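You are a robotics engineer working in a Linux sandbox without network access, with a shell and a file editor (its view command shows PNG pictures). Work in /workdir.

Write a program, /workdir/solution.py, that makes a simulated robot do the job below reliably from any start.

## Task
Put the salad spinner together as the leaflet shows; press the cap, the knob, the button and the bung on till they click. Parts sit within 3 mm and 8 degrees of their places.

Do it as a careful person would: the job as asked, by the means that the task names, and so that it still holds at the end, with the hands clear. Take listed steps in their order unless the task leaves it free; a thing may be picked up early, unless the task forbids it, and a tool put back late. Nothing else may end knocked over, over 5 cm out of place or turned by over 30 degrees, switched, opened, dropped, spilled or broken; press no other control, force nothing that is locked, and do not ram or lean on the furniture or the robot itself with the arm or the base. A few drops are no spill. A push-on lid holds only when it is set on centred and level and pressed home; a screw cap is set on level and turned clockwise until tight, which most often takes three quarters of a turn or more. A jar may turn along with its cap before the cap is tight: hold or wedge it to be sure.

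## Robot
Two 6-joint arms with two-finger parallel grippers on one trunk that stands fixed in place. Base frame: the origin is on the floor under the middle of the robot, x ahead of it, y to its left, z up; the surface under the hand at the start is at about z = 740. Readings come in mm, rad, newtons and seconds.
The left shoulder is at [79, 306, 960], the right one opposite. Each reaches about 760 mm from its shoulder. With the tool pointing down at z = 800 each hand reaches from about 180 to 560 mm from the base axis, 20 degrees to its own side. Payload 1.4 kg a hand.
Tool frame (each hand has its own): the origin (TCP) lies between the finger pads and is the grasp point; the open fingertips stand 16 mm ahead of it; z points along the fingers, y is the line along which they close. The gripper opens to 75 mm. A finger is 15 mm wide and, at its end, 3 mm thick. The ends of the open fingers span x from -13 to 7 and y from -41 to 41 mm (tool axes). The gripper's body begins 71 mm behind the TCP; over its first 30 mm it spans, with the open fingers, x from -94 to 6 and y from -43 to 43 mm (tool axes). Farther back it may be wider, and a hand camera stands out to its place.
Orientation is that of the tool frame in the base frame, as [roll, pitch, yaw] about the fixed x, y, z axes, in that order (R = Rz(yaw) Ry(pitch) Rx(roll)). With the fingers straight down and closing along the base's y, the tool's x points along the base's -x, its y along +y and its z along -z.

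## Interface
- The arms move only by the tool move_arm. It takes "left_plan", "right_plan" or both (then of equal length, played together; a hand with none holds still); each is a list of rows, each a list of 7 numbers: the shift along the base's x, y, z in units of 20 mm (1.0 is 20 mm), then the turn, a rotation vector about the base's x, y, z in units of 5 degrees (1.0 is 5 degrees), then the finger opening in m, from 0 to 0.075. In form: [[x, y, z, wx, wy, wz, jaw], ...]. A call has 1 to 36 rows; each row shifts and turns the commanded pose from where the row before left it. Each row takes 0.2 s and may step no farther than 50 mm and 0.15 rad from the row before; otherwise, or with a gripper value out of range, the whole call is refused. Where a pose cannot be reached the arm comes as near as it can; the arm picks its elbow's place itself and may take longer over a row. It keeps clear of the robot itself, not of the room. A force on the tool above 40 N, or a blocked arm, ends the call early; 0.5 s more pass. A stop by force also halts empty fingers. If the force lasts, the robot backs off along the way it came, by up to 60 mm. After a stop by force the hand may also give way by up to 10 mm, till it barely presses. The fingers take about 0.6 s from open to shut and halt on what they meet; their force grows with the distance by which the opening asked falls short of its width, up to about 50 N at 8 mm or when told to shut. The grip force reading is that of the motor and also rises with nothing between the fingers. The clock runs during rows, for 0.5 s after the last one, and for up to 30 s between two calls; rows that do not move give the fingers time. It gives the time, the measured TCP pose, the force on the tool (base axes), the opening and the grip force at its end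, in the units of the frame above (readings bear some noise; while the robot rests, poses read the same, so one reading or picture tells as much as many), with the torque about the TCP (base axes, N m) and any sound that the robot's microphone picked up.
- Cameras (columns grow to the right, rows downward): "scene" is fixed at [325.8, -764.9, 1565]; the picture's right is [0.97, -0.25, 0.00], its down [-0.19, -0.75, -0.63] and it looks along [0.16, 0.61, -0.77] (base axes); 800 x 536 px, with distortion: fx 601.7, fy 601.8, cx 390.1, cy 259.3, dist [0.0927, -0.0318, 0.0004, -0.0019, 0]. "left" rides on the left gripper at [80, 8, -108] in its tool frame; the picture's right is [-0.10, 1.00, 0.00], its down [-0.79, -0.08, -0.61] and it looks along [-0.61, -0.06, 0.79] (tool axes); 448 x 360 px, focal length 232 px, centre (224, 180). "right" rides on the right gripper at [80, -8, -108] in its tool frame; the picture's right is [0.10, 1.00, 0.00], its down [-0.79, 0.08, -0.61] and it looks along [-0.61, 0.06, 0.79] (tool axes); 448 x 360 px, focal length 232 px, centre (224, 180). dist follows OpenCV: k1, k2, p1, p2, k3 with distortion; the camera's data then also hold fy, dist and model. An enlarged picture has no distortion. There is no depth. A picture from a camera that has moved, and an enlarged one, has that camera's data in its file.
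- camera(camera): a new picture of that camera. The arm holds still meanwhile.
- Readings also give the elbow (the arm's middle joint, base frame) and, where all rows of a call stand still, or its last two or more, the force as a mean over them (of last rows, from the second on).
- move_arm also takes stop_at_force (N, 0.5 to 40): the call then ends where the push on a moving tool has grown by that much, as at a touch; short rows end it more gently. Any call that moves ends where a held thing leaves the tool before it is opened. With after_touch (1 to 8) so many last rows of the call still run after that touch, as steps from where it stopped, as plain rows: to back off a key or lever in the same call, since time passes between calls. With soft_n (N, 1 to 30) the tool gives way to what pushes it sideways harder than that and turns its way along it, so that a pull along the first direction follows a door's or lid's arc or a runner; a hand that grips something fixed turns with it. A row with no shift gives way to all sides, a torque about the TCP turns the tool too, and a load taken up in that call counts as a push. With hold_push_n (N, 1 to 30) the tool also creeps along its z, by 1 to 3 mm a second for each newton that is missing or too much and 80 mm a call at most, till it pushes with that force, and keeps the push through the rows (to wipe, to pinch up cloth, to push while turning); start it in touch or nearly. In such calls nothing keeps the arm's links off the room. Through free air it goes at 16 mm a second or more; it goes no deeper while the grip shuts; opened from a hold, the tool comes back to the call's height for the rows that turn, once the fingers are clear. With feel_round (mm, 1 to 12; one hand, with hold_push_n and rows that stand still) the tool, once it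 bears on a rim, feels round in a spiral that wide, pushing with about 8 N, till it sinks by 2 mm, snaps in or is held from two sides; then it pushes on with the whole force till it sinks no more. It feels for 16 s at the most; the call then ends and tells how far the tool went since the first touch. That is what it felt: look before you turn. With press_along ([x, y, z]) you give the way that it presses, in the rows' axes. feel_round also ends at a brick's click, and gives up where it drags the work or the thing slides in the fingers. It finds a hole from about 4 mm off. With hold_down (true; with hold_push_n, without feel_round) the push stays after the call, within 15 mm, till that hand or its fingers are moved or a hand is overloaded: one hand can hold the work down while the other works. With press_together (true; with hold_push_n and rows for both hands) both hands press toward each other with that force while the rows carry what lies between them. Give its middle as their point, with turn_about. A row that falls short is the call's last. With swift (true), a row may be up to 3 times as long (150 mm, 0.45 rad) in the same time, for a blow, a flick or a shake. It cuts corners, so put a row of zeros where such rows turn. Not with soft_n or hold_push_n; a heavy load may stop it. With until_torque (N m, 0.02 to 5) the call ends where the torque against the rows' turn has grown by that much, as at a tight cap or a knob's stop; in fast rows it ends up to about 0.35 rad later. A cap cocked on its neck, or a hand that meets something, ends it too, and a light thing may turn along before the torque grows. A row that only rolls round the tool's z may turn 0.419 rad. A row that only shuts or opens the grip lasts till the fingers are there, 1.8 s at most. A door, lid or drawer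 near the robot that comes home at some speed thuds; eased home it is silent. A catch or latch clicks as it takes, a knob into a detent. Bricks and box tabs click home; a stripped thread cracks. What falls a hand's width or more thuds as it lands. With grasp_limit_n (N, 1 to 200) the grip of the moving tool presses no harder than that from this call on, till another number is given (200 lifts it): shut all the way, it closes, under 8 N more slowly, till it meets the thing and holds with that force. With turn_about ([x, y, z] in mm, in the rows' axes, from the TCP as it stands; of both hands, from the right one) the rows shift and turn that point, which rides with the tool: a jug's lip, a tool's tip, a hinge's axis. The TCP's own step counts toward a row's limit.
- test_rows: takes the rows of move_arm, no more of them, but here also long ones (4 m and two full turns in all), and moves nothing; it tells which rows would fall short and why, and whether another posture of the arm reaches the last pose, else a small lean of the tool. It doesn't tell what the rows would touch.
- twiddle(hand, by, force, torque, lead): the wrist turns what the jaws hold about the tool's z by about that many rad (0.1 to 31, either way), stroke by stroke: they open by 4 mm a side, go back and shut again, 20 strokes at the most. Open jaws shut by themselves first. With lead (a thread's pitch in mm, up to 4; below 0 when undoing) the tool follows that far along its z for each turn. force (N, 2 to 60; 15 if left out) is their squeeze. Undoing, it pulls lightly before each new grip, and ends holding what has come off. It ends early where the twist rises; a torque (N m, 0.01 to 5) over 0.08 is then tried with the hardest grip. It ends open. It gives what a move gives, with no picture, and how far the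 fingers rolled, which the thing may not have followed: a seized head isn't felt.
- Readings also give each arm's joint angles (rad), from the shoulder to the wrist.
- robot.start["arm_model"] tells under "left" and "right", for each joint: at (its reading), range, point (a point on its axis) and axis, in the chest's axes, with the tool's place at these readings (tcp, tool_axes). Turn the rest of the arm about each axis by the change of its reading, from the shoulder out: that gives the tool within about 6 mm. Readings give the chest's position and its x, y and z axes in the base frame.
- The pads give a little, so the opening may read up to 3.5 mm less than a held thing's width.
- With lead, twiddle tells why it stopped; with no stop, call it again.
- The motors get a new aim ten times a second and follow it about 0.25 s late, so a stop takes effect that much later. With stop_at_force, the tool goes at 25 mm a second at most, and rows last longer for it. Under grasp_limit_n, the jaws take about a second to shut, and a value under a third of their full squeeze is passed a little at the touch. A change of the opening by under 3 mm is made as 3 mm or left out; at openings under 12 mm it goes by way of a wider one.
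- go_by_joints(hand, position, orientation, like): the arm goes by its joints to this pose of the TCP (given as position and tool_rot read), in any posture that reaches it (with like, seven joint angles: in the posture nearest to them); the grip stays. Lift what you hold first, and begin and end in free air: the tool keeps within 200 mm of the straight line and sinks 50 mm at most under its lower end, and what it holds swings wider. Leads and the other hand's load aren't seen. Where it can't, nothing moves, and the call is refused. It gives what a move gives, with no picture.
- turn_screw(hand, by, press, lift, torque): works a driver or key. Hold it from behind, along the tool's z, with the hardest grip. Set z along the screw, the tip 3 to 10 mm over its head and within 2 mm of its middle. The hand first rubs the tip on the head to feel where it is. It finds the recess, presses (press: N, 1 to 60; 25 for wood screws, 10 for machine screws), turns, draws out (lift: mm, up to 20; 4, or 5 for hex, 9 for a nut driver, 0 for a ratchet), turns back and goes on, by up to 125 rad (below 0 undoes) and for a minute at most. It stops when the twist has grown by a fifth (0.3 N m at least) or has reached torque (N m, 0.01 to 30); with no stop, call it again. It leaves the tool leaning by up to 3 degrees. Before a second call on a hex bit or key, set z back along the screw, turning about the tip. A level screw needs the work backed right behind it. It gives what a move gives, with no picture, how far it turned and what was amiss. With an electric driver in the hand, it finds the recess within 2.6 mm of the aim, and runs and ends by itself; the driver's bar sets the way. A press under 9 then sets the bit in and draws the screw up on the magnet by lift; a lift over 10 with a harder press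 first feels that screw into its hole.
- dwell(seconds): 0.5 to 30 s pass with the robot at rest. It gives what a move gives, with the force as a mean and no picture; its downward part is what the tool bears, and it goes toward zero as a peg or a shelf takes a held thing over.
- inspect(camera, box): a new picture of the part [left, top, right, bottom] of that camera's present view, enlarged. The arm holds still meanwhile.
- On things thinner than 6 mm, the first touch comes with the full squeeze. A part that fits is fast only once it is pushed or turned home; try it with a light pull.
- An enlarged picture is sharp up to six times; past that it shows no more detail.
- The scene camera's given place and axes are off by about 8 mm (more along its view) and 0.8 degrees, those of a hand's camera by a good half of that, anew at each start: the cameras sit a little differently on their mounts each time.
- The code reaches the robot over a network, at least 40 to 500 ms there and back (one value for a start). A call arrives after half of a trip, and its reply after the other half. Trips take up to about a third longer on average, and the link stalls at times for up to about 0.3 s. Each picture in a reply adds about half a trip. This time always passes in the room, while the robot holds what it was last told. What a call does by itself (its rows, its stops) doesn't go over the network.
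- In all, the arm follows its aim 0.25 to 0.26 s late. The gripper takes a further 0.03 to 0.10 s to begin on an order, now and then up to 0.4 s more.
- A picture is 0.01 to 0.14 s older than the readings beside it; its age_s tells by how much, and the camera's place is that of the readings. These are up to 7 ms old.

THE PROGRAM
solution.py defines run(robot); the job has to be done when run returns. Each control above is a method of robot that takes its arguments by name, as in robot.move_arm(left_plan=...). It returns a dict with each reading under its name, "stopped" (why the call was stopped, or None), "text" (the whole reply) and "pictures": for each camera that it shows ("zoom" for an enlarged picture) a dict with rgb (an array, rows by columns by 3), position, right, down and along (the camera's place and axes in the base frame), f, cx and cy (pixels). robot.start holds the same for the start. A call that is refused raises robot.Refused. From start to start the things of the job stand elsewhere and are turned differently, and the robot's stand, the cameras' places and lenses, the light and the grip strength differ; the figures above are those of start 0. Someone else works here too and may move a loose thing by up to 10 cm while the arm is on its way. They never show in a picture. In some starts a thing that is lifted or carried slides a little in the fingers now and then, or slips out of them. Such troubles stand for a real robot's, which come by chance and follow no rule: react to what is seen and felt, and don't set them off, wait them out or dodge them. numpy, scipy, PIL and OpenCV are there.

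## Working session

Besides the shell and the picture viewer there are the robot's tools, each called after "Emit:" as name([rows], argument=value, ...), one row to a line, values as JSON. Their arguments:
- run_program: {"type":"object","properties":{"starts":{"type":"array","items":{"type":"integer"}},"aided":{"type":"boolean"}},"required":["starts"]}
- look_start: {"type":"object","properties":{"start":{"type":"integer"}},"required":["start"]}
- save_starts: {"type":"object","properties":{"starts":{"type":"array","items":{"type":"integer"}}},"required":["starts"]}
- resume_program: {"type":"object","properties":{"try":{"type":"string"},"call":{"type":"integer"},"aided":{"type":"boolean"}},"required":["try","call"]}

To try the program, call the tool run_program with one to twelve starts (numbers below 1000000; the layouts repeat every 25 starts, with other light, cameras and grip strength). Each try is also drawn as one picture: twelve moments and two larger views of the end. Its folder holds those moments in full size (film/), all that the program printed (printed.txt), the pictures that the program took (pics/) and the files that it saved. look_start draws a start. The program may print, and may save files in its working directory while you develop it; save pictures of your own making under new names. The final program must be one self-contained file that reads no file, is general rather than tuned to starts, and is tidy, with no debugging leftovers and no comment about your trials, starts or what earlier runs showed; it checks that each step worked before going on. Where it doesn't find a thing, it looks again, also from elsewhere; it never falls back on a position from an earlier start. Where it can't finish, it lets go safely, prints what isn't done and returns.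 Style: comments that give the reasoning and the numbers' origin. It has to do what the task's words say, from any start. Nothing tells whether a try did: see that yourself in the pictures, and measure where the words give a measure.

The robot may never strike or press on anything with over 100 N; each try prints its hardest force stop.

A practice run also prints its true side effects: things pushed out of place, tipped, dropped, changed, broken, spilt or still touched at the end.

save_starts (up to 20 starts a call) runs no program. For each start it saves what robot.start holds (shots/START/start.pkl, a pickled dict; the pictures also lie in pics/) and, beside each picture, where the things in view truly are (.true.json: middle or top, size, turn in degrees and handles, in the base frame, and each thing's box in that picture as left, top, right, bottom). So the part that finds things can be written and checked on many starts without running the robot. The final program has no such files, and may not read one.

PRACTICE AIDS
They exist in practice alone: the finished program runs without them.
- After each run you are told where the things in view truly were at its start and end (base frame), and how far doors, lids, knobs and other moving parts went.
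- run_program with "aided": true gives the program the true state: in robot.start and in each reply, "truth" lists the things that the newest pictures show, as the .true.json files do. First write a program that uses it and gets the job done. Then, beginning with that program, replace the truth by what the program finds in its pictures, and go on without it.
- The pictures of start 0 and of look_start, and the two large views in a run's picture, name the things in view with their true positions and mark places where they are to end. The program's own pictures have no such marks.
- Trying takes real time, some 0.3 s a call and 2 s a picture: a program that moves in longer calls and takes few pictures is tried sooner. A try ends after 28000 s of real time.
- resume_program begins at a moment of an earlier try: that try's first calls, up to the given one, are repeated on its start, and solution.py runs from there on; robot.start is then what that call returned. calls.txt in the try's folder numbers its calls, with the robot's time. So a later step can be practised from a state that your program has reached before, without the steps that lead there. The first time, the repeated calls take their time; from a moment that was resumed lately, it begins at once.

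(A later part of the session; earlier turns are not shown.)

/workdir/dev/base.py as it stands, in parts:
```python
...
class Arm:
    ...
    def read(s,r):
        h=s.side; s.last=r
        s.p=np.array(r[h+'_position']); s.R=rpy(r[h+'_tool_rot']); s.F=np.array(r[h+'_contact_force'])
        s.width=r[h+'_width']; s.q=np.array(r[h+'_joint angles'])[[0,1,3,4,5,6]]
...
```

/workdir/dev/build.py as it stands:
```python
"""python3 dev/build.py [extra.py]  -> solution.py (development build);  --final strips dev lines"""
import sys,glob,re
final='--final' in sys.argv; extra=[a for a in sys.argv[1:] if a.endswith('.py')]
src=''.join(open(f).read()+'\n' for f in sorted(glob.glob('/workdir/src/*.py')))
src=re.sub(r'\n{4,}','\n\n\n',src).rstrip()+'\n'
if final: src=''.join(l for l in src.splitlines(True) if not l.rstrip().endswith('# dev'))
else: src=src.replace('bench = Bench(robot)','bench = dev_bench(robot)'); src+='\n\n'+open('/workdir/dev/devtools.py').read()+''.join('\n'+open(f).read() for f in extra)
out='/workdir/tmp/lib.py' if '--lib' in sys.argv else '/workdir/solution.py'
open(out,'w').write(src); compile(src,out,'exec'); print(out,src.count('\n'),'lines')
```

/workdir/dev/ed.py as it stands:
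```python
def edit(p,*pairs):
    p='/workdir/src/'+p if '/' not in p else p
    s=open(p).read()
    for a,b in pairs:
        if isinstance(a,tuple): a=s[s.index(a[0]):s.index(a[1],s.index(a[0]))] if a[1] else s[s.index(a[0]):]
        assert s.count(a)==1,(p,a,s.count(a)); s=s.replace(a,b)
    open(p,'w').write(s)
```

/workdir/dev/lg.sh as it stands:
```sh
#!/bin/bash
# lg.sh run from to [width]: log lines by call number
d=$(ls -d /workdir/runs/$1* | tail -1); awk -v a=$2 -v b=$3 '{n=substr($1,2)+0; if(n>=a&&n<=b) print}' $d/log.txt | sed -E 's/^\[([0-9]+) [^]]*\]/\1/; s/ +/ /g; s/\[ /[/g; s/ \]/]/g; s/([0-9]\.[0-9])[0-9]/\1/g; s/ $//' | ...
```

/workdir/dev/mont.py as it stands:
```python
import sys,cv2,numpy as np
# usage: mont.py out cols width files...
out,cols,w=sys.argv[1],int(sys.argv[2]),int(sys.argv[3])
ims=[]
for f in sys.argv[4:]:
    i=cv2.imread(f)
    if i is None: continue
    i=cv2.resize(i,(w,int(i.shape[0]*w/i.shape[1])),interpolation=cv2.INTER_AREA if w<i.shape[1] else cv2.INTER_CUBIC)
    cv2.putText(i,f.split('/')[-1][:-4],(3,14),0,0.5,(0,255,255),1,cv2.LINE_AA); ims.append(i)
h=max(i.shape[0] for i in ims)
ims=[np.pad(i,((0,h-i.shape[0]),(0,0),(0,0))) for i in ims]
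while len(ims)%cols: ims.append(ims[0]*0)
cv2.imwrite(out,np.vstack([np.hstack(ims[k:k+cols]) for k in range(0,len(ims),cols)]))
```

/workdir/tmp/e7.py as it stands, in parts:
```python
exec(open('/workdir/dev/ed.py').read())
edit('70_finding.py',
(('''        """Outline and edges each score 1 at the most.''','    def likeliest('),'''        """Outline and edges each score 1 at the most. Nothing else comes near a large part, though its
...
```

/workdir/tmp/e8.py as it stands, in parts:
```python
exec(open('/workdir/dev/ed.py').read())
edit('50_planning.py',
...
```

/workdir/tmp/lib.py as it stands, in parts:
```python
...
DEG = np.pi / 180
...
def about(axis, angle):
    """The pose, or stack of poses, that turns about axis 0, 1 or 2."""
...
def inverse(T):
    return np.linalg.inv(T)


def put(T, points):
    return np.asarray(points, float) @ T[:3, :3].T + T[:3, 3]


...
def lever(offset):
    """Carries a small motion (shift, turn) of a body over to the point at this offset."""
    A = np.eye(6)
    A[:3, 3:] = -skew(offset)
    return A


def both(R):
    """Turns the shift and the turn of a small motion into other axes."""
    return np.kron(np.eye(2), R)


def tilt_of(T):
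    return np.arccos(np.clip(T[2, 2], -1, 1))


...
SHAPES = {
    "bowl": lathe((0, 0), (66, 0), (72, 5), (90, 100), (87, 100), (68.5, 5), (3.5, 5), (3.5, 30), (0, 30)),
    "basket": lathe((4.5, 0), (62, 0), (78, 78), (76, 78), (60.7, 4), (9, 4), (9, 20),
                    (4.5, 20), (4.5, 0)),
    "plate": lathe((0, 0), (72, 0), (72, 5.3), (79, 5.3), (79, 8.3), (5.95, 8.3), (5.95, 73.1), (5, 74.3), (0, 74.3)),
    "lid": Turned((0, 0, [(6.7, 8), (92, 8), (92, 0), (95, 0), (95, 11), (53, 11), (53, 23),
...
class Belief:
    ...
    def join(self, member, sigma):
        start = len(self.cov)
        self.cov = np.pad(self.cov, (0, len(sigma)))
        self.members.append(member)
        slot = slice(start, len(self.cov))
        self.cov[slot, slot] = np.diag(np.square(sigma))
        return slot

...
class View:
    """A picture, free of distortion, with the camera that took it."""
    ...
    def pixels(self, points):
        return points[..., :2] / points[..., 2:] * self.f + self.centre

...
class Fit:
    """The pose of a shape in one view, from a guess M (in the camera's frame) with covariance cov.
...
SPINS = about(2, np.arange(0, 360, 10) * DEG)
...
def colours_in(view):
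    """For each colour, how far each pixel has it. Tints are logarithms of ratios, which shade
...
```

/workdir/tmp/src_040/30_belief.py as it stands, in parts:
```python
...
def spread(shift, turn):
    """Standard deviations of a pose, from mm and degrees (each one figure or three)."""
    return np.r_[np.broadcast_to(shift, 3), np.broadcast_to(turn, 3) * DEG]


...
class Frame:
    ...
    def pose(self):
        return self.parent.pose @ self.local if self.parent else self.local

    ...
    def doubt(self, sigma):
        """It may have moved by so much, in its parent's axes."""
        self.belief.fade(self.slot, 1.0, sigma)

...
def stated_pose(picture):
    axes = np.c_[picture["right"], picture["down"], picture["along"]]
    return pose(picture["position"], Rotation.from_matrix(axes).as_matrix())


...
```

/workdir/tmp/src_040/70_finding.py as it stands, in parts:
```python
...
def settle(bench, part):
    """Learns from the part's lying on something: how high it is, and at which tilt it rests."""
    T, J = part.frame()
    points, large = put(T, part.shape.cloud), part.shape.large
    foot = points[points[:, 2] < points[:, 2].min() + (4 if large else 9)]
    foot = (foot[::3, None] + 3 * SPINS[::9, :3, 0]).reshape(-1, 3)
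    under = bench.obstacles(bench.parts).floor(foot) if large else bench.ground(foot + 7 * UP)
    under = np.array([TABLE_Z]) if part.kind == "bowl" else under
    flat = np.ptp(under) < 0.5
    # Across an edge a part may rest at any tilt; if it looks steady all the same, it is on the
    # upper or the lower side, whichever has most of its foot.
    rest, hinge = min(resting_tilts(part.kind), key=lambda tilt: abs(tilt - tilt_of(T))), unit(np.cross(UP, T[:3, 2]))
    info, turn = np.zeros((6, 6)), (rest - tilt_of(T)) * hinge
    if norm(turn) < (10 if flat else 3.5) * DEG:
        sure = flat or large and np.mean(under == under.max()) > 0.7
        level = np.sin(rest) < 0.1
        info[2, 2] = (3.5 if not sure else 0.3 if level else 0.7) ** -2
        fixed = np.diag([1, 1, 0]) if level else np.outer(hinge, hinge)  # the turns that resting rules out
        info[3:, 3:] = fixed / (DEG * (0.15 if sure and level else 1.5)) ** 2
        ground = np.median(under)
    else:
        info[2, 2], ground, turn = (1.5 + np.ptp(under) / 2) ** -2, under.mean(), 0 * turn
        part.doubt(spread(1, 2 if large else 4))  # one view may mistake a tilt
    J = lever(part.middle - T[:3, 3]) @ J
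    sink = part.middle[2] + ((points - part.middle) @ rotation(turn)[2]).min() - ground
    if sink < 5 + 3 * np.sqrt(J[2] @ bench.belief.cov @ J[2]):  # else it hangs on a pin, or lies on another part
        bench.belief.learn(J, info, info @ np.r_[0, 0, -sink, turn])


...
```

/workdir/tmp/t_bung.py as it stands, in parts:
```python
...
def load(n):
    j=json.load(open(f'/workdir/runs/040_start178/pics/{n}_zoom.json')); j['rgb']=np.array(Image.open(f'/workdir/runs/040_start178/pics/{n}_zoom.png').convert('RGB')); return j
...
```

View /workdir/tmp/m.png

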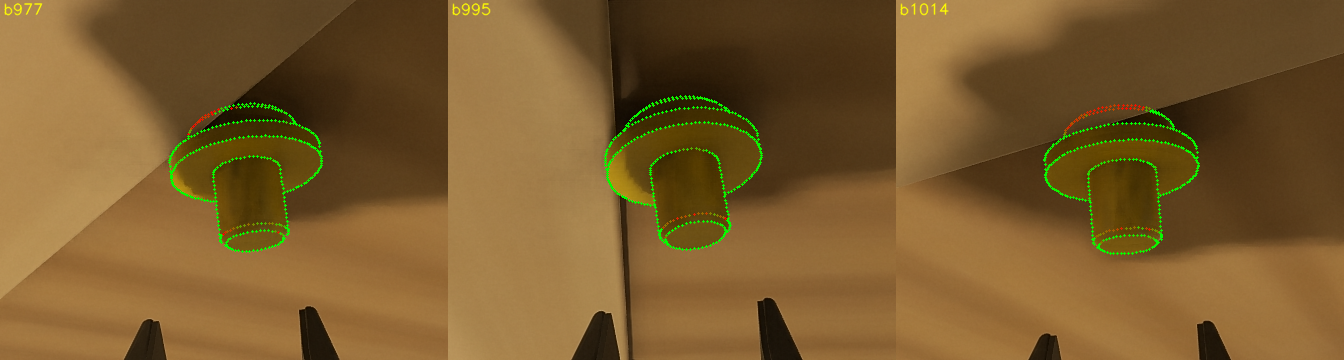

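```bash
cd /workdir; sed -n '/^class Frame/,/^def stated_pose/p' src/30_belief.py | grep -v "# dev$"; cat > tmp/t_bung2.py <<'EOF'
exec(open('/workdir/tmp/t_bung.py').read().split('out=[]')[0])
for n in (977,978,980,984,988,989,990,991,995,996,998,1002,1006,1007,1009,1010,1014,1015):
    p=load(n); v=View(None,p); C=stated_pose(p); sh=SHAPES['bung']
    T=pose((421,481,740)); M=inverse(C)@T
    y=colours_in(v)['yellow']; k=cv2.GaussianBlur(y,(0,0),12); at=np.array(cv2.minMaxLoc(k)[3],float)
    mid=put(M,sh.middle); ray=np.r_[(at-v.centre)/v.f,1]; M=pose(ray*mid[2]-mid)@M
    A=lever(-M[:3,:3]@sh.middle)
    f=Fit(v,sh,M,A@np.diag(spread((3,3,15),12)**2)@A.T,nothing_hidden,thorough=True)
    m=put(f.pose,sh.middle); off=(v.pixels(m)-v.extent/2)/f.px; W=C@f.pose
    print(n,'scene' if v.extent[0]>500 else 'hand ',f'match {f.match:.2f} off-centre mm {np.round(off,1)} axis {np.round(W[:3,2],2)} tilt {tilt_of(W)/DEG:.1f} middle {np.round(put(W,sh.middle))}')
EOF
OMP_NUM_THREADS=1 timeout 300 python3 tmp/t_bung2.py
```

```text
class Frame:
    """An uncertain pose, relative to a parent or to the room."""

    def __init__(self, belief, local, sigma, parent=None):
        self.belief, self.local, self.parent = belief, local, parent
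        self.slot = belief.join(self, sigma)

    @property
    def pose(self):
        return self.parent.pose @ self.local if self.parent else self.local

    def frame(self):
        """The pose in the room, and its small motion for each error in the belief."""
        P, J = self.parent.frame() if self.parent else (np.eye(4), np.zeros((6, len(self.belief.cov))))
        J = lever(P[:3, :3] @ self.local[:3, 3]) @ J
        J[:, self.slot] += both(P[:3, :3])
        return P @ self.local, J

    def correct(self, step):
        self.local = nudged(self.local, step)

    def attach(self, parent):
        """Lets it ride on another parent from where it is."""
        self.local, J = self.belief.between(parent, self) if parent else self.frame()
        self.parent = parent
        self.belief.cov[self.slot] = J @ self.belief.cov
        self.belief.cov[:, self.slot] = self.belief.cov @ J.T

    def doubt(self, sigma):
        """It may have moved by so much, in its parent's axes."""
        self.belief.fade(self.slot, 1.0, sigma)

    def reset(self, local, sigma, parent=None):
        self.local, self.parent = local, parent
        self.belief.fade(self.slot, 0.0, sigma)


class Thing(Frame):
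    def __init__(self, belief, kind, name=None):
        super().__init__(belief, np.eye(4), np.zeros(6))
        self.kind, self.name, self.shape = kind, name or kind, SHAPES.get(kind, BOARD)
        self.known = False  # whether its pose means anything

    @property
    def middle(self):
        return put(self.pose, self.shape.middle)

    def rides_on(self, frame):
        return self is frame or isinstance(self.parent, Thing) and self.parent.rides_on(frame)

    def lose(self):
        """It is no longer where it was thought to be; that place is kept as a hint."""
        self.attach(None)
        self.known = False

    def loosen(self, share=1.0, alone=False):
        """Allows that it has been nudged, alone or with what it rides on."""
        if isinstance(self.parent, Arm):  # the pads hold it along y, but let it slide and swivel
            self.doubt(share * spread((2, 0.3, 2), (1.5, 6, 1.5)))
        elif self.parent:  # on its guide it has a few tenths of play, and spins
            self.doubt(share * spread(0.5, (0.7, 0.7, 7)))
        else:
            self.doubt(share * spread((2.5, 2.5, 0.3), (0.3, 0.3, 4)))
        if self.parent and not alone:
            self.parent.loosen(share)


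def stated_pose(picture):
977 hand  match 0.73 off-centre mm [4.5 0.7] axis [-0.01  0.06  1.  ] tilt 3.3 middle [425. 487. 758.]
978 scene match 0.64 off-centre mm [-0.8 -0.8] axis [-0.   0.1  1. ] tilt 5.7 middle [421. 477. 742.]
980 hand  match 0.71 off-centre mm [-0.5  3. ] axis [-0.01  0.06  1.  ] tilt 3.3 middle [425. 487. 758.]
984 hand  match 0.77 off-centre mm [1.4 1.1] axis [-0.01  0.06  1.  ] tilt 3.8 middle [427. 486. 757.]
988 hand  match 0.77 off-centre mm [-0.5  0.9] axis [-0.    0.08  1.  ] tilt 4.3 middle [421. 493. 754.]
989 scene match 0.69 off-centre mm [-0.8  1.6] axis [-0.   0.1  1. ] tilt 5.6 middle [421. 478. 741.]
990 hand  match 0.76 off-centre mm [-0.2 -0.4] axis [-0.    0.08  1.  ] tilt 4.5 middle [420. 493. 754.]
991 scene match 0.68 off-centre mm [-0.8  1.6] axis [-0.   0.1  1. ] tilt 5.6 middle [421. 478. 741.]
995 hand  match 0.79 off-centre mm [ 2.7 -0.1] axis [-0.02  0.06  1.  ] tilt 3.6 middle [425. 484. 758.]
996 scene match 0.65 off-centre mm [-0.8 -0.8] axis [-0.   0.1  1. ] tilt 5.7 middle [421. 477. 742.]
998 hand  match 0.79 off-centre mm [-0.2  2.1] axis [-0.02  0.06  1.  ] tilt 3.5 middle [425. 484. 758.]
1002 hand  match 0.75 off-centre mm [-0.2  1.6] axis [-0.02  0.06  1.  ] tilt 3.7 middle [428. 485. 758.]
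1006 hand  match 0.84 off-centre mm [-0.  -0.7] axis [-0.03  0.08  1.  ] tilt 5.1 middle [423. 481. 753.]
1007 scene match 0.68 off-centre mm [-0.8  0.5] axis [-0.   0.1  1. ] tilt 5.5 middle [421. 477. 741.]
1009 hand  match 0.84 off-centre mm [-1.2 -0.9] axis [-0.02  0.08  1.  ] tilt 5.0 middle [423. 481. 753.]
1010 scene match 0.68 off-centre mm [-0.8  1.6] axis [-0.   0.1  1. ] tilt 5.6 middle [421. 478. 741.]
1014 hand  match 0.68 off-centre mm [0.5 1.1] axis [0.   0.07 1.  ] tilt 4.0 middle [424. 486. 757.]
1015 scene match 0.64 off-centre mm [-0.8 -0.8] axis [-0.   0.1  1. ] tilt 5.7 middle [421. 477. 742.]
```

```bash
cd /workdir/runs/040_start175/pics; python3 /workdir/dev/mont.py /workdir/tmp/m.png 8 200 $(ls | grep png | sort -n | awk -F_ '$1>=255 && $1<=440' | awk 'NR%2==0' | head -48)
```

```text
(no output)
```

View /workdir/tmp/m.png

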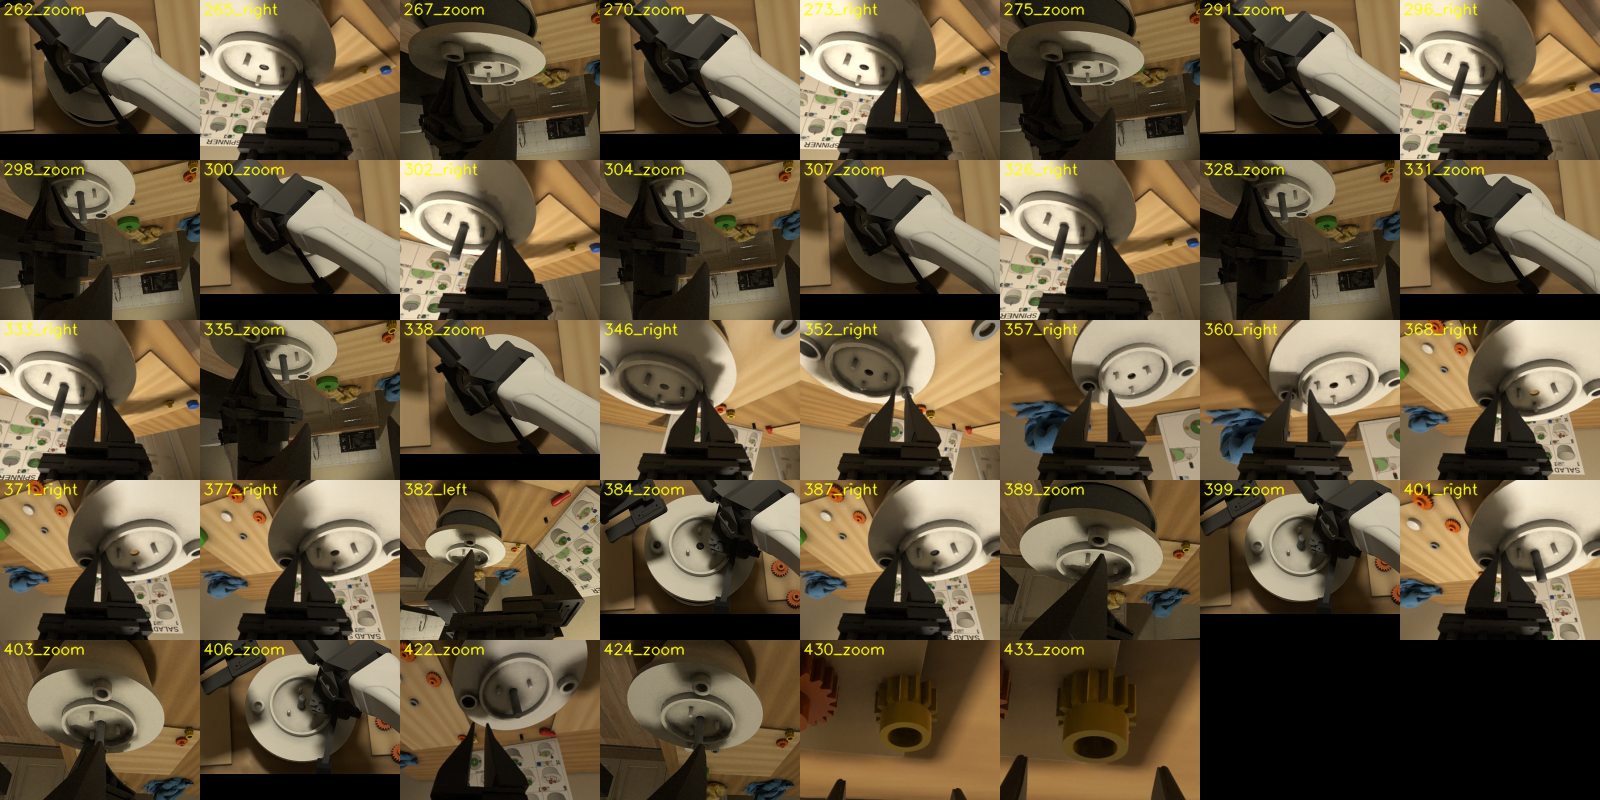

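```bash
cd /workdir; cat > tmp/e.py <<'EOF'
exec(open('/workdir/dev/ed.py').read())
edit('30_belief.py',
("""        else:
            self.doubt(share * spread((2.5, 2.5, 0.3), (0.3, 0.3, 4)))
""","""        else:  # a large thing only slides; a small one may also ride up on a board's edge
            tip = 3 if self.shape.size < 40 else 0.3
            self.doubt(share * spread((2.5, 2.5, tip), (tip, tip, 4)))
"""))
edit('70_finding.py',
("    foot = (foot[::3, None] + 3 * SPINS[::9, :3, 0]).reshape(-1, 3)\n",
 "    foot = (foot[::3, None] + (3 if large else 5) * SPINS[::9, :3, 0]).reshape(-1, 3)  # the edges' places are in doubt\n"))
EOF
python3 tmp/e.py; python3 dev/build.py --lib; cat > tmp/t_bung3.py <<'EOF'
exec(open('/workdir/tmp/t_bung.py').read().split('out=[]')[0])
for n in (977,978,995,996,1014,1015):
    p=load(n); v=View(None,p); C=stated_pose(p); sh=SHAPES['bung']
    M=inverse(C)@pose((421,481,740))@about(0,2*DEG*(v.extent[0]<500))
    mid=put(M,sh.middle); ray=np.r_[(v.extent/2-v.centre)/v.f,1]; M=pose(ray*mid[2]-mid)@M
    A=both(inverse(C)[:3,:3]); r=[]
    for tip in (0,0.3,3):
        s=spread((1.5,1.5,1),(0.4,0.4,4))**2+(spread((2.5,2.5,tip),(tip,tip,4))**2 if tip else 0)
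        f=Fit(v,sh,M,A@np.diag(s)@A.T,nothing_hidden,thorough=tip>0); r.append(f'tip {tip}: m{f.match:.2f} s{f.surprise:.0f} {f.good}')
    print(n,*r,sep='   ')
EOF
OMP_NUM_THREADS=1 timeout 300 python3 tmp/t_bung3.py; awk 'length>120' src/*.py | grep -v "# dev$"
```

```text
/workdir/tmp/lib.py 2821 lines
977   tip 0: m0.33 s9 False   tip 0.3: m0.35 s3 False   tip 3: m0.73 s6 True
978   tip 0: m0.44 s1 False   tip 0.3: m0.44 s1 False   tip 3: m0.64 s3 True
995   tip 0: m0.37 s3 False   tip 0.3: m0.42 s1 False   tip 3: m0.79 s4 True
996   tip 0: m0.48 s1 False   tip 0.3: m0.48 s1 False   tip 3: m0.65 s3 True
1014   tip 0: m0.35 s4 False   tip 0.3: m0.37 s2 False   tip 3: m0.69 s5 True
1015   tip 0: m0.43 s1 False   tip 0.3: m0.45 s1 False   tip 3: m0.64 s3 True
```

```bash
cd /workdir; for d in runs/0[123]*_start*; do case $d in runs/036*|runs/037*|runs/038*|runs/039*) continue;; esac; f=$d/log.txt; [ -f $f ] || continue; grep -q DROPPING $f && continue; grep -n "TROUBLE.*slipped out" $f | while IFS=: read ln rest; do echo "$(basename $d) $(echo $rest | cut -c1-45) | $(sed -n "$((ln-1))p" $f | sed -E 's/\s+/ /g' | cut -c1-80)"; done; done; ls -d runs/0[123]*_start* | wc -l
```

```text
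023_start85 [238 287s r365] TROUBLE the sun slipped out o | [238 287s r365] move r 32 [-284.03 441.02 10.22] -> [631.4 -79.8 903.7] F [ 0.4 
027_start85 [497 608s r742] TROUBLE the collar slipped ou | [497 608s r742] move r 20 [ 84.11 243.87 143.33] -> [ 444.4 -287.5 950.4] F [-0.
027_start85 [818 977s r1364] TROUBLE the bung slipped out | [818 977s r1364] move l 29 [ 143.52 -497.01 159.59] -> [445.9 270.9 981. ] F [-2
027_start98 [197 279s r348] TROUBLE the lid slipped out o | [197 279s r348] move l 23 [-153.37 320.6 149.8 ] -> [584. -35.8 875. ] F [-1.1 0
028_start101 [540 637s r772] TROUBLE the wheel slipped out | [540 637s r772] move r 26 [ 39.41 383.06 140.14] -> [ 399. -302.9 990.9] F [-2. 
028_start106 [70 79s r98] TROUBLE the basket slipped out o | [70 79s r98] move l 22 [ -73.01 -345.04 85.01] -> [534. 328.6 799.4] F [ 0.2 -0.
028_start106 [686 768s r1040] TROUBLE the knob slipped out | [686 768s r1040] move l 34 [-188.28 -114.21 178.01] -> [609.5 78.2 947.3] F [-0.
028_start106 [975 1112s r1657] TROUBLE the bung slipped ou | [975 1112s r1657] move l 29 [ 117.95 -429.32 156.2 ] -> [343.8 338.7 969.1] F [ 
028_start124 [855 1027s r1362] TROUBLE the button slipped  | [855 1027s r1362] move l 20 [ 49.17 -372.01 157.62] -> [454.6 143.7 905.3] F [-0
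032_start132 [133 156s r196] TROUBLE the plate slipped out | [133 156s r196] move l 17 [ 20.97 -200.18 84.02] -> [396.1 227.6 951. ] F [-0.2 
032_start134 [225 260s r314] TROUBLE the lid slipped out o | [225 260s r314] move r 6 [-3.06 0.11 24.83] -> [ 583.8 -335.3 799.3] F [ 2.1 0.1
82
```

```bash
cd /workdir; python3 dev/build.py --final; python3 -c "import ast;ast.parse(open('solution.py').read())"; md5sum solution.py
```

```text
/workdir/solution.py 2649 lines
1ed603ab80d9f1351042066b5017e344  solution.py
```

Emit:
run_program(starts=[203,181,182,183,184,185], aided=false)

```text
start 203: the program ran to its end; ended at 1165 s after 875 calls; force stops 0; side effects: none; picture: runs/041_start203/film.png
truly, at the start (base frame, mm): spinner bowl middle [543.0, 30.0, 790.0], turned -2.0 degrees; spinner basket middle [615.0, 368.0, 787.0], turned -172.0 degrees; drive plate middle [384.0, 246.0, 785.0], turned 82.0 degrees; spinner lid middle [570.0, -283.0, 761.0], turned -90.0 degrees; small gear middle [666.0, -164.0, 757.0], turned 4.0 degrees; planet gear middle [573.0, -128.0, 757.0], turned -90.0 degrees; planet gear middle [352.0, -79.0, 754.0], turned 104.0 degrees; planet gear middle [448.0, -102.0, 757.0], turned 66.0 degrees; crank wheel middle [386.0, -373.0, 768.0], turned 175.0 degrees; spacer collar middle [523.0, -144.0, 752.0], turned 2.0 degrees; brake plunger middle [682.0, 92.0, 751.0], turned 23.0 degrees; centre cap middle [378.0, -198.0, 755.0], turned -90.0 degrees; brake button middle [474.0, 458.0, 759.0], turned -58.0 degrees; bung middle [421.0, 481.0, 752.0], turned -47.0 degrees; gear board middle [508.0, -238.0, 744.0], turned -90.0 degrees; basket board middle [508.0, 318.0, 744.0], turned -90.0 degrees
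truly, at the end (base frame, mm): spinner bowl middle [424.0, 46.0, 790.0], turned -13.0 degrees; spinner lid middle [424.0, 47.0, 846.0], turned -91.0 degrees; crank wheel middle [424.0, 48.0, 864.0], turned -142.0 degrees; spacer collar middle [424.0, 48.0, 885.0], turned 26.0 degrees; centre cap middle [424.0, 47.0, 898.0], turned -60.0 degrees; crank knob middle [397.0, 27.0, 894.0], turned -170.0 degrees; brake button middle [426.0, 120.0, 861.0], turned -177.0 degrees; bung middle [423.0, -26.0, 858.0], turned -137.0 degrees; checked napkin middle [437.0, -521.0, 765.0], its own corners [[418.0, -581.0, 741.0], [520.0, -509.0, 742.0], [496.0, -581.0, 787.0], [345.0, -535.0, 741.0]], 17% lying open
Fitting the button: the button slipped out of the fingers.
The salad spinner is put together.

start 181: the program ran to its end; ended at 1154 s after 907 calls; force stops 0; side effects: none; picture: runs/041_start181/film.png
truly, at the start (base frame, mm): spinner bowl middle [458.0, -10.0, 790.0], turned -90.0 degrees; spinner basket middle [536.0, 330.0, 787.0], turned -90.0 degrees; drive plate middle [380.0, 206.0, 785.0], turned -90.0 degrees; spinner lid middle [520.0, -333.0, 761.0], turned -90.0 degrees; small gear middle [570.0, -186.0, 757.0], turned -138.0 degrees; planet gear middle [523.0, -178.0, 757.0], turned -90.0 degrees; planet gear middle [366.0, -141.0, 757.0], turned -73.0 degrees; planet gear middle [284.0, -264.0, 755.0], turned -167.0 degrees; crank wheel middle [350.0, -363.0, 768.0], turned -90.0 degrees; spacer collar middle [378.0, -229.0, 752.0], turned 126.0 degrees; brake plunger middle [543.0, 107.0, 751.0], turned 161.0 degrees; centre cap middle [325.0, -200.0, 755.0], turned 147.0 degrees; crank knob middle [632.0,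 69.0, 751.0], turned -28.0 degrees; brake button middle [390.0, 375.0, 759.0], turned 119.0 degrees; bung middle [336.0, 340.0, 759.0], turned 132.0 degrees; gear board middle [458.0, -288.0, 744.0], turned -90.0 degrees
truly, at the end (base frame, mm): spinner bowl middle [458.0, -10.0, 790.0], turned -90.0 degrees; spinner lid middle [458.0, -10.0, 846.0], turned -91.0 degrees; crank wheel middle [459.0, -10.0, 864.0], turned -155.0 degrees; spacer collar middle [459.0, -9.0, 885.0], turned 140.0 degrees; centre cap middle [458.0, -10.0, 898.0], turned -175.0 degrees; crank knob middle [428.0, -24.0, 894.0], turned -42.0 degrees; brake button middle [460.0, 63.0, 861.0], turned 37.0 degrees; bung middle [457.0, -83.0, 858.0], turned 38.0 degrees; checked napkin middle [387.0, -571.0, 765.0], its own corners [[368.0, -631.0, 741.0], [470.0, -560.0, 742.0], [446.0, -631.0, 787.0], [294.0, -585.0, 741.0]], 17% lying open
Fitting the knob: the knob slipped out of the fingers.
The salad spinner is put together.

start 182: the program ran to its end; ended at 1009 s after 930 calls; force stops 0; side effects: none; picture: runs/041_start182/film.png
truly, at the start (base frame, mm): spinner bowl middle [520.0, 39.0, 790.0], turned -88.0 degrees; spinner basket middle [634.0, 405.0, 787.0], turned 38.0 degrees; drive plate middle [392.0, 240.0, 785.0], turned -87.0 degrees; spinner lid middle [570.0, -283.0, 761.0], turned -90.0 degrees; small gear middle [637.0, -100.0, 757.0], turned 159.0 degrees; planet gear middle [573.0, -128.0, 757.0], turned -90.0 degrees; planet gear middle [496.0, -99.0, 757.0], turned 11.0 degrees; planet gear middle [375.0, -98.0, 757.0], turned 111.0 degrees; crank wheel middle [384.0, -292.0, 768.0], turned 93.0 degrees; spacer collar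 middle [433.0, -208.0, 752.0], turned -90.0 degrees; brake plunger middle [572.0, 156.0, 751.0], turned -50.0 degrees; centre cap middle [418.0, -399.0, 752.0], turned -49.0 degrees; crank knob middle [653.0, 80.0, 751.0], turned -103.0 degrees; brake button middle [404.0, 476.0, 757.0], turned -76.0 degrees; bung middle [452.0, 403.0, 759.0], turned -180.0 degrees; gear board middle [508.0, -238.0, 744.0], turned -90.0 degrees
truly, at the end (base frame, mm): spinner bowl middle [412.0, 46.0, 790.0], turned -92.0 degrees; spinner lid middle [412.0, 48.0, 846.0], turned -91.0 degrees; crank wheel middle [412.0, 48.0, 864.0], turned -140.0 degrees; spacer collar middle [412.0, 48.0, 885.0], turned -62.0 degrees; centre cap middle [412.0, 48.0, 898.0], turned 66.0 degrees; crank knob middle [385.0, 27.0, 895.0], turned 160.0 degrees; brake button middle [413.0, 121.0, 861.0], turned 174.0 degrees; bung middle [410.0, -25.0, 858.0], turned 129.0 degrees; checked napkin middle [437.0, -520.0, 764.0], its own corners [[418.0, -581.0, 741.0], [520.0, -510.0, 742.0], [496.0, -580.0, 788.0], [342.0, -532.0, 741.0]], 17% lying open
Not seen to be in place: knob.

start 183: the program ran to its end; ended at 1084 s after 897 calls; force stops 0; side effects: none; picture: runs/041_start183/film.png
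truly, at the start (base frame, mm): spinner bowl middle [458.0, -10.0, 790.0], turned -90.0 degrees; spinner basket middle [610.0, 340.0, 787.0], turned 39.0 degrees; drive plate middle [342.0, 198.0, 785.0], turned 178.0 degrees; spinner lid middle [520.0, -333.0, 761.0], turned -90.0 degrees; small gear middle [607.0, -139.0, 757.0], turned 96.0 degrees; planet gear middle [523.0, -178.0, 757.0], turned -90.0 degrees; planet gear middle [451.0, -148.0, 757.0], turned -45.0 degrees; planet gear middle [317.0, -245.0, 757.0], turned -54.0 degrees; crank wheel middle [305.0, -396.0, 768.0], turned -178.0 degrees; spacer collar middle [344.0, -194.0, 752.0], turned -142.0 degrees; brake plunger middle [633.0, 71.0, 751.0], turned -8.0 degrees; centre cap middle [392.0, -437.0, 755.0], turned 72.0 degrees; crank knob middle [583.0, 66.0, 751.0], turned 134.0 degrees; brake button middle [392.0, 414.0, 759.0], turned -114.0 degrees; bung middle [334.0, 337.0, 759.0], turned 92.0 degrees; gear board middle [458.0, -288.0, 744.0], turned -90.0 degrees
truly, at the end (base frame, mm): spinner bowl middle [382.0, -17.0, 790.0], turned -97.0 degrees; spinner lid middle [383.0, -16.0, 846.0], turned -94.0 degrees; crank wheel middle [383.0, -15.0, 864.0], turned -135.0 degrees; spacer collar middle [383.0, -16.0, 885.0], turned -149.0 degrees; centre cap middle [383.0, -16.0, 898.0], turned 137.0 degrees; crank knob middle [359.0, -39.0, 894.0], turned 98.0 degrees; brake button middle [388.0, 57.0, 861.0], turned 152.0 degrees; bung middle [378.0, -89.0, 857.0], turned 8.0 degrees; checked napkin middle [387.0, -571.0, 765.0], its own corners [[368.0, -631.0, 741.0], [470.0, -560.0, 742.0], [446.0, -631.0, 787.0], [294.0, -585.0, 741.0]], 17% lying open
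Fitting the lid: the lid has not come to rest in its place.
Fitting the collar: the collar has slid to the fingertips.
Fitting the collar: the collar slipped out of the fingers.
The salad spinner is put together.

start 184: the program ran to its end; ended at 1336 s after 1049 calls; force stops 0; side effects: none; picture: runs/041_start184/film.png
truly, at the start (base frame, mm): spinner bowl middle [528.0, 45.0, 790.0], turned -86.0 degrees; spinner basket middle [630.0, 380.0, 787.0], turned 81.0 degrees; drive plate middle [430.0, 256.0, 785.0], turned -90.0 degrees; spinner lid middle [570.0, -283.0, 761.0], turned -90.0 degrees; small gear middle [628.0, -103.0, 757.0], turned 72.0 degrees; planet gear middle [643.0, -151.0, 757.0], turned -163.0 degrees; planet gear middle [455.0, -82.0, 756.0], turned 116.0 degrees; planet gear middle [329.0, -185.0, 754.0], turned 152.0 degrees; crank wheel middle [366.0, -322.0, 768.0], turned 106.0 degrees; spacer collar middle [430.0, -175.0, 752.0], turned 149.0 degrees; brake plunger middle [592.0, 190.0, 759.0], turned -100.0 degrees; centre cap middle [378.0, -198.0, 755.0], turned -90.0 degrees; crank knob middle [654.0, 179.0, 759.0], turned -152.0 degrees; brake button middle [381.0, 466.0, 759.0], turned 63.0 degrees; bung middle [461.0, 438.0, 759.0], turned -26.0 degrees; gear board middle [508.0, -238.0, 744.0], turned -90.0 degrees
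truly, at the end (base frame, mm): spinner bowl middle [426.0, 59.0, 790.0], turned -92.0 degrees; spinner lid middle [426.0, 61.0, 846.0], turned -91.0 degrees; crank wheel middle [426.0, 60.0, 864.0], turned -135.0 degrees; spacer collar middle [426.0, 60.0, 885.0], turned -180.0 degrees; centre cap middle [426.0, 60.0, 898.0], turned -65.0 degrees; crank knob middle [402.0, 36.0, 894.0], turned -68.0 degrees; brake button middle [428.0, 133.0, 861.0], turned -39.0 degrees; bung middle [424.0, -12.0, 858.0], turned -67.0 degrees; checked napkin middle [437.0, -521.0, 765.0], its own corners [[418.0, -581.0, 741.0], [520.0, -510.0, 742.0], [496.0, -581.0, 787.0], [344.0, -535.0, 741.0]], 17% lying open
The salad spinner is put together.

start 185: the program ran to its end; ended at 1002 s after 879 calls; force stops 0; side effects: none; picture: runs/041_start185/film.png
truly, at the start (base frame, mm): spinner bowl middle [508.0, -60.0, 790.0], turned -90.0 degrees; spinner basket middle [646.0, 262.0, 787.0], turned 92.0 degrees; drive plate middle [419.0, 158.0, 785.0], turned -90.0 degrees; spinner lid middle [570.0, -383.0, 761.0], turned -90.0 degrees; small gear middle [701.0, -232.0, 750.0], turned 87.0 degrees; planet gear middle [587.0, -190.0, 757.0], turned -61.0 degrees; planet gear middle [473.0, -189.0, 757.0], turned 83.0 degrees; planet gear middle [345.0, -204.0, 757.0], turned 23.0 degrees; crank wheel middle [350.0, -413.0, 768.0], turned 58.0 degrees; spacer collar middle [433.0, -308.0, 752.0], turned -90.0 degrees; brake plunger middle [555.0, 57.0, 751.0], turned 77.0 degrees; centre cap middle [403.0, -261.0, 755.0], turned 110.0 degrees; crank knob middle [604.0, 77.0, 759.0], turned 162.0 degrees; brake button middle [434.0, 357.0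, 759.0], turned -133.0 degrees; bung middle [362.0, 365.0, 759.0], turned -70.0 degrees; basket board middle [497.0, 220.0, 744.0], turned -90.0 degrees
truly, at the end (base frame, mm): spinner bowl middle [398.0, -56.0, 790.0], turned -72.0 degrees; spinner lid middle [397.0, -55.0, 846.0], turned -89.0 degrees; crank wheel middle [397.0, -55.0, 864.0], turned -149.0 degrees; spacer collar middle [397.0, -55.0, 885.0], turned -59.0 degrees; centre cap middle [397.0, -56.0, 898.0], turned 130.0 degrees; crank knob middle [368.0, -73.0, 894.0], turned 68.0 degrees; brake button middle [396.0, 18.0, 861.0], turned 148.0 degrees; bung middle [398.0, -128.0, 858.0], turned -151.0 degrees; checked napkin middle [437.0, -621.0, 765.0], its own corners [[418.0, -681.0, 741.0], [520.0, -610.0, 742.0], [496.0, -681.0, 787.0], [344.0, -635.0, 741.0]], 17% lying open
Fitting the lid: the lid slipped out of the fingers.
The salad spinner is put together.
```

```bash
cd /workdir/runs/041_start182; head -c 600 printed.txt; python3 - <<'EOF'
import re
L=[l.split() for l in open('calls.txt')]
print(L[0],L[-1])
s=''.join({'inspect':'i','camera':'c','move_arm':'m','test_rows':'t'}.get(l[-1],'?') for l in L if l[0].isdigit())
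for k in range(600,len(s),100): print(k,s[k:k+100])
EOF
cd pics; ls | grep png | sort -n | tail -3; python3 /workdir/dev/mont.py /workdir/tmp/m.png 8 200 $(ls | grep png | sort -n | awk -F_ '$1>=715 && $1<=830' | head -64)
```

```text
Not seen to be in place: knob.
['1', '0.1', 's', 'test_rows'] ['930', '1009.4', 's', 'move_arm']
600 iiitmtmcitmciiiitmciimimmmmitmcicimiimmmiitmtciiimiiimmmmmmmmmmmmmmmmmmmmmmmiiimmmmmmmmmmmmmmmmmmmii
700 immiiimmmmmmmmmmmmmmmmmmmmmmmiiimiiimmiiitmtmciimimmmmitmciiimiimmmmmmiitmtciiimiiimmmmmmmmiiitmtmci
800 tmciiiitmciimimmmmitmciiimiimmmmmmiitmtciiimiiimmmmmmmmmmiiitmtmciimimmmmitmcicimiimmmmmmmmiimiimmmm
900 mmmmmmmiimmiimmmmiitmmcciiiitm
981_zoom.png
982_zoom.png
983_zoom.png
```

View /workdir/tmp/m.png

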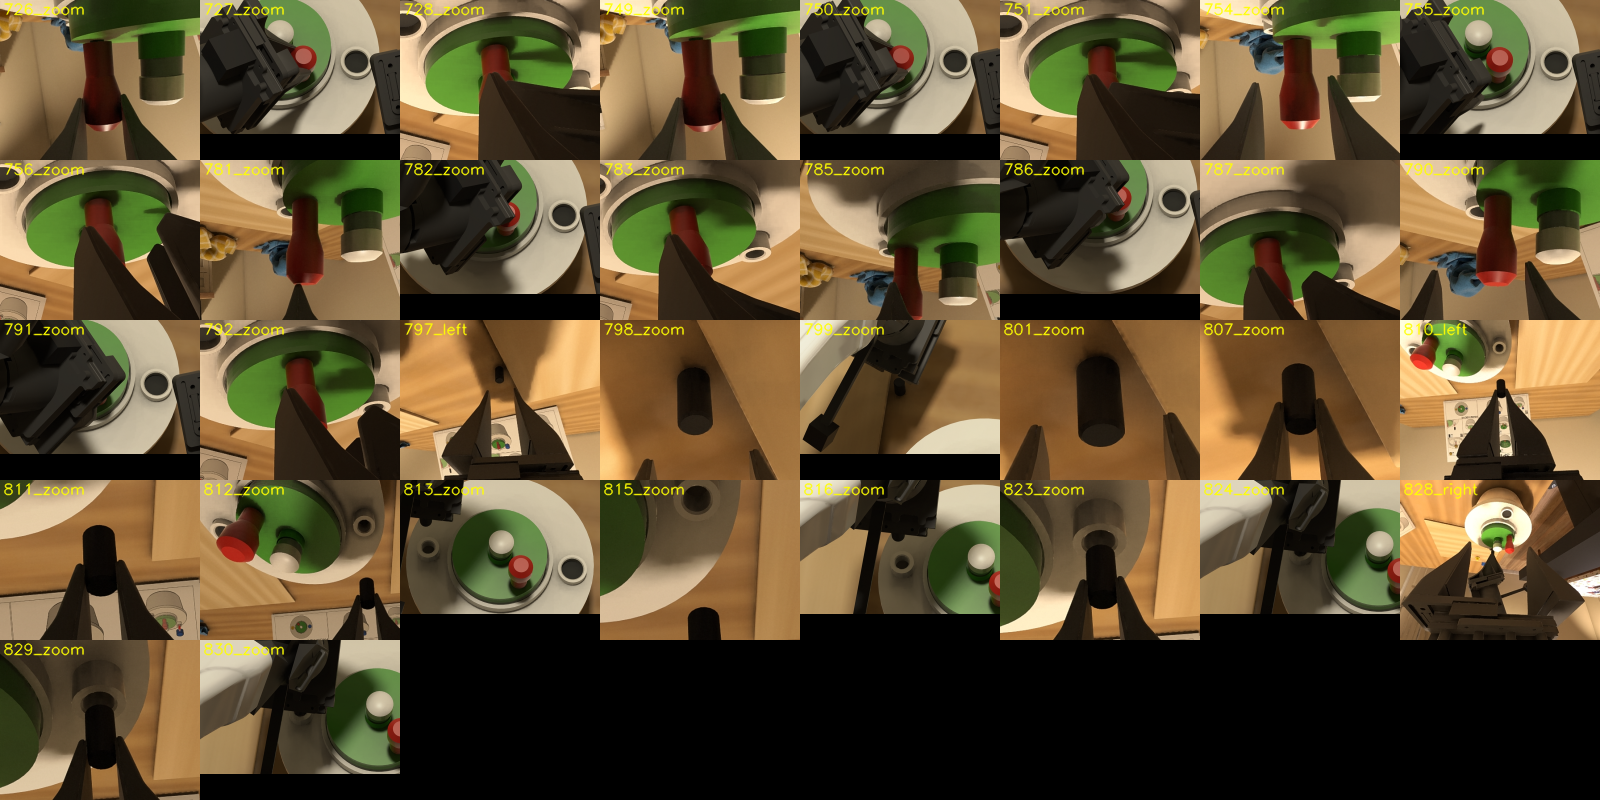

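```bash
cd /workdir; dev/lg.sh 039_start167 1322 1360 150 | grep -E "move|seen at|steer" | cut -c1-110 | awk '/move/{m=$0;next} {print m " | " $0; m=""}' | sed -E 's/ w 2[0-9.]+ [0-9.]+//' | cut -c1-150 | tail -28; echo; for f in runs/03[2-9]*/log.txt; do grep -h "===== knob" $f | grep -v REST | sed -E 's/.*(t[0-9]+ lean [-0-9>]+).*(cost.*)/\1 \2/' | tr '\n' ';'; done
```

```text
1322 move r 2 [-0.1 -0.2 -2.5] -> [401.6 127.2 892.6] F [-0.4 -1. 2.6] | 1322 steer -2.4 at [0.7 0.7 -0.2] slant 0.3 doubt 0.6
1323 move r 2 [-0.7 -0.7 -2.4] -> [401.7 127. 892.] F [-1.9 -2. 4.2] | 1323 steer -2.7 at [0.9 0.8 -0.7] slant 0.7 doubt 0.6
1324 move r 2 [-0.7 -0.5 -2.0] -> [400.7 127.8 891.5] F [-2.6 -4.5 5.] | 1324 steer -3.3 at [0.7 1.1 -1.1] slant 1.1 doubt 0.6
1325 move r 3 [-1.1 -1.7 -4.5] -> [401.1 128.1 891.4] F [-5.2 -6.8 5.7] | 1325 steer -3.6 at [1.0 1.4 -1.2] slant 1.0 doubt 0.6
1326 move r 2 [-0.6 -1. -2.3] -> [402.1 127.8 891.4] F [-3.9 -5.5 6.] | 1326 steer -3.8 at [0.8 1.9 -1.4] slant 0.6 doubt 0.6
1327 move r 3 [-1.5 0.3 0.8] -> [401.8 127.4 891.3] F [-1.4 -1.3 6.5] | 1327 steer -4.0 at [0.6 1.6 -1.3] slant 1.1 doubt 0.7
1328 move r 3 [-1.4 -2.0 -4.4] -> [401.7 127.8 891.1] F [-5.1 -5.7 6.6] | 1328 steer -3.9 at [0.3 1.9 -1.8] slant 0.6 doubt 0.7
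1329 move r 3 [0.4 -0.2 0.6] -> [401.6 127.5 890.9] F [-0.2 -1.6 6.2] | 1329 steer -4.3 at [0.4 1.7 -1.8] slant 1.1 doubt 0.7
1330 move r 3 [-0.9 -2.1 -4.3] -> [402. 127.6 891.] F [-4.2 -6.7 8.4] | 1330 steer -4.3 at [0.4 1.6 -2.0] slant 0.4 doubt 0.7
1331 move r 3 [0.7 0.1 1.0] -> [402.5 127. 890.7] F [-1.6 -2.6 6.5] | 1331 steer -4.5 at [1.1 1.2 -2.1] slant 0.9 doubt 0.7
1332 move r 2 [-0.8 -0.8 -1.8] -> [402. 127.1 890.2] F [-3.1 -4.5 8.1] | 1332 steer -4.7 at [0.7 1.5 -2.4] slant 1.5 doubt 0.7
1333 move r 3 [1.0 -2.4 -4.2] -> [402.4 127.6 890.3] F [-6.2 -8.3 10.3] | 1333 steer -4.9 at [0.9 1.7 -2.6] slant 0.8 doubt 0.7
1334 move r 3 [-2.1 0.4 0.6] -> [403. 126.4 890.] F [-3. -3.3 9.1] | 1334 steer -5.1 at [1.6 0.6 -2.8] slant 1.1 doubt 0.7
1335 move r 3 [-0.6 -2.1 -5.3] -> [401.7 128. 889.8] F [-5.1 -7.2 10.3] | 1335 steer -5.3 at [1.1 1.2 -3.1] slant 0.6 doubt 0.7
1337 move r 2 [-0.1 -0.1 1.8] -> [402.4 126.8 892.] F [-0.2 1.4 3.3] | 1340 seen at [-0.9 -0.9 1.5] slant 1.3 doubt 2.3
1341 move r 3 [-0.7 1.8 -2.8] -> [402.6 125.6 890.4] F [-0.6 -0.5 5.9] | 1341 steer -1.0 at [0.5 -0.7 -0.5] slant 0.2 doubt 2.3
1342 move r 3 [1.5 -0.4 -3.6] -> [402.1 127.5 889.3] F [-4. -7.3 11.] | 1342 steer -3.1 at [0.5 0.6 -1.5] slant 0.4 doubt 2.2
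1343 move r 2 [-0.3 -0.4 -2.1] -> [402.1 127.6 889.] F [-3.5 -6.7 11.4] | 1343 steer -4.0 at [0.4 0.9 -1.6] slant 0.6 doubt 2.2
1344 move r 2 [-0.3 -0.8 -2.3] -> [401.6 128. 888.8] F [-4.1 -5.1 11.2] | 1344 steer -4.2 at [0.0 1.4 -1.7] slant 1.1 doubt 2.2
1345 move r 3 [0.4 -2.0 -4.3] -> [402.5 128.2 888.6] F [-7. -8.4 13.5] | 1345 steer -4.2 at [0.6 1.8 -2.2] slant 0.7 doubt 2.2
1346 move r 3 [-1.6 0.2 0.6] -> [402.5 127.8 888.5] F [-4. -4.8 11.5] | 1346 steer -4.7 at [0.3 1.8 -2.2] slant 1.1 doubt 2.2
1347 move r 3 [-0.9 -2.5 -4.8] -> [402.7 128.2 888.1] F [-6.4 -9.4 14.2] | 1347 steer -4.7 at [0.2 2.2 -2.8] slant 0.7 doubt 2.2
1348 move r 3 [0.1 -0.4 0.5] -> [403.4 127.3 888.3] F [-4. -4.3 12.5] | 1348 steer -5.3 at [1.2 1.5 -2.3] slant 1.5 doubt 2.2
1349 move r 3 [1.5 -2.2 -1.2] -> [404. 127. 888.1] F [-5. -5.2 12.3] | 1349 steer -4.9 at [1.5 0.8 -3.0] slant 0.4 doubt 2.2
1350 move r 3 [-0.5 0.5 -1.2] -> [402.9 127.1 888.] F [-1.1 -1.8 10.9] | 1350 steer -5.5 at [1.2 0.7 -2.8] slant 1.3 doubt 2.2
1351 move r 3 [-2.3 -0.7 -4.4] -> [403. 128.4 885.8] F [-7.4 -8.1 13.8] heard: snap | 1351 steer -5.4 at [1.5 1.3 -5.4] slant 0.2 doubt 2.2
1357 move r 6 [0.0 -0.1 33.6] -> [392.2 108.9 893.1] F [-1. -0.2 -1.9] w 31.4 0.1 | 1360 seen at [-0.5 -0.7 0.3] slant 0.1 doubt 0.4

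t84 lean 35>50 cost 1.5/1.5;t82 lean 32>49 cost 1.7/1.7;t84 lean 37>59 cost 4.8/4.8;t85 lean 35>50 cost 1.0/1.0;t84 lean 24>59 cost 1.7/1.7;t84 lean 19>65 cost 1.1/1.1;t84 lean 35>50 cost 1.6/1.6;t82 lean 28>55 cost 2.1/2.1;t84 lean 34>50 cost 1.4/1.4;t83 lean 16>70 cost 6.5/6.5;t78 lean 29>55 cost 2.0/2.0;t84 lean 34>50 cost 1.0/1.0;t83 lean 42>45 cost 6.8/6.8;t83 lean 38>45 cost 3.0/3.0;t84 lean 29>55 cost 1.6/1.6;t84 lean 24>60 cost 1.6/1.6;t81 lean 38>55 cost 2.5/2.5;t82 lean 43>40 cost 2.9/2.9;t84 lean 44>40 cost 4.8/4.8;t83 lean 20>65 cost 6.0/6.0;t84 lean 35>50 cost 1.6/1.6;t84 lean 34>50 cost 1.4/1.4;t83 lean 43>40 cost 2.5/2.5;t83 lean 43>40 cost 2.7/2.7;t83 lean 43>39 cost 2.7/2.7;t84 lean 14>70 cost 1.8/1.8;
```

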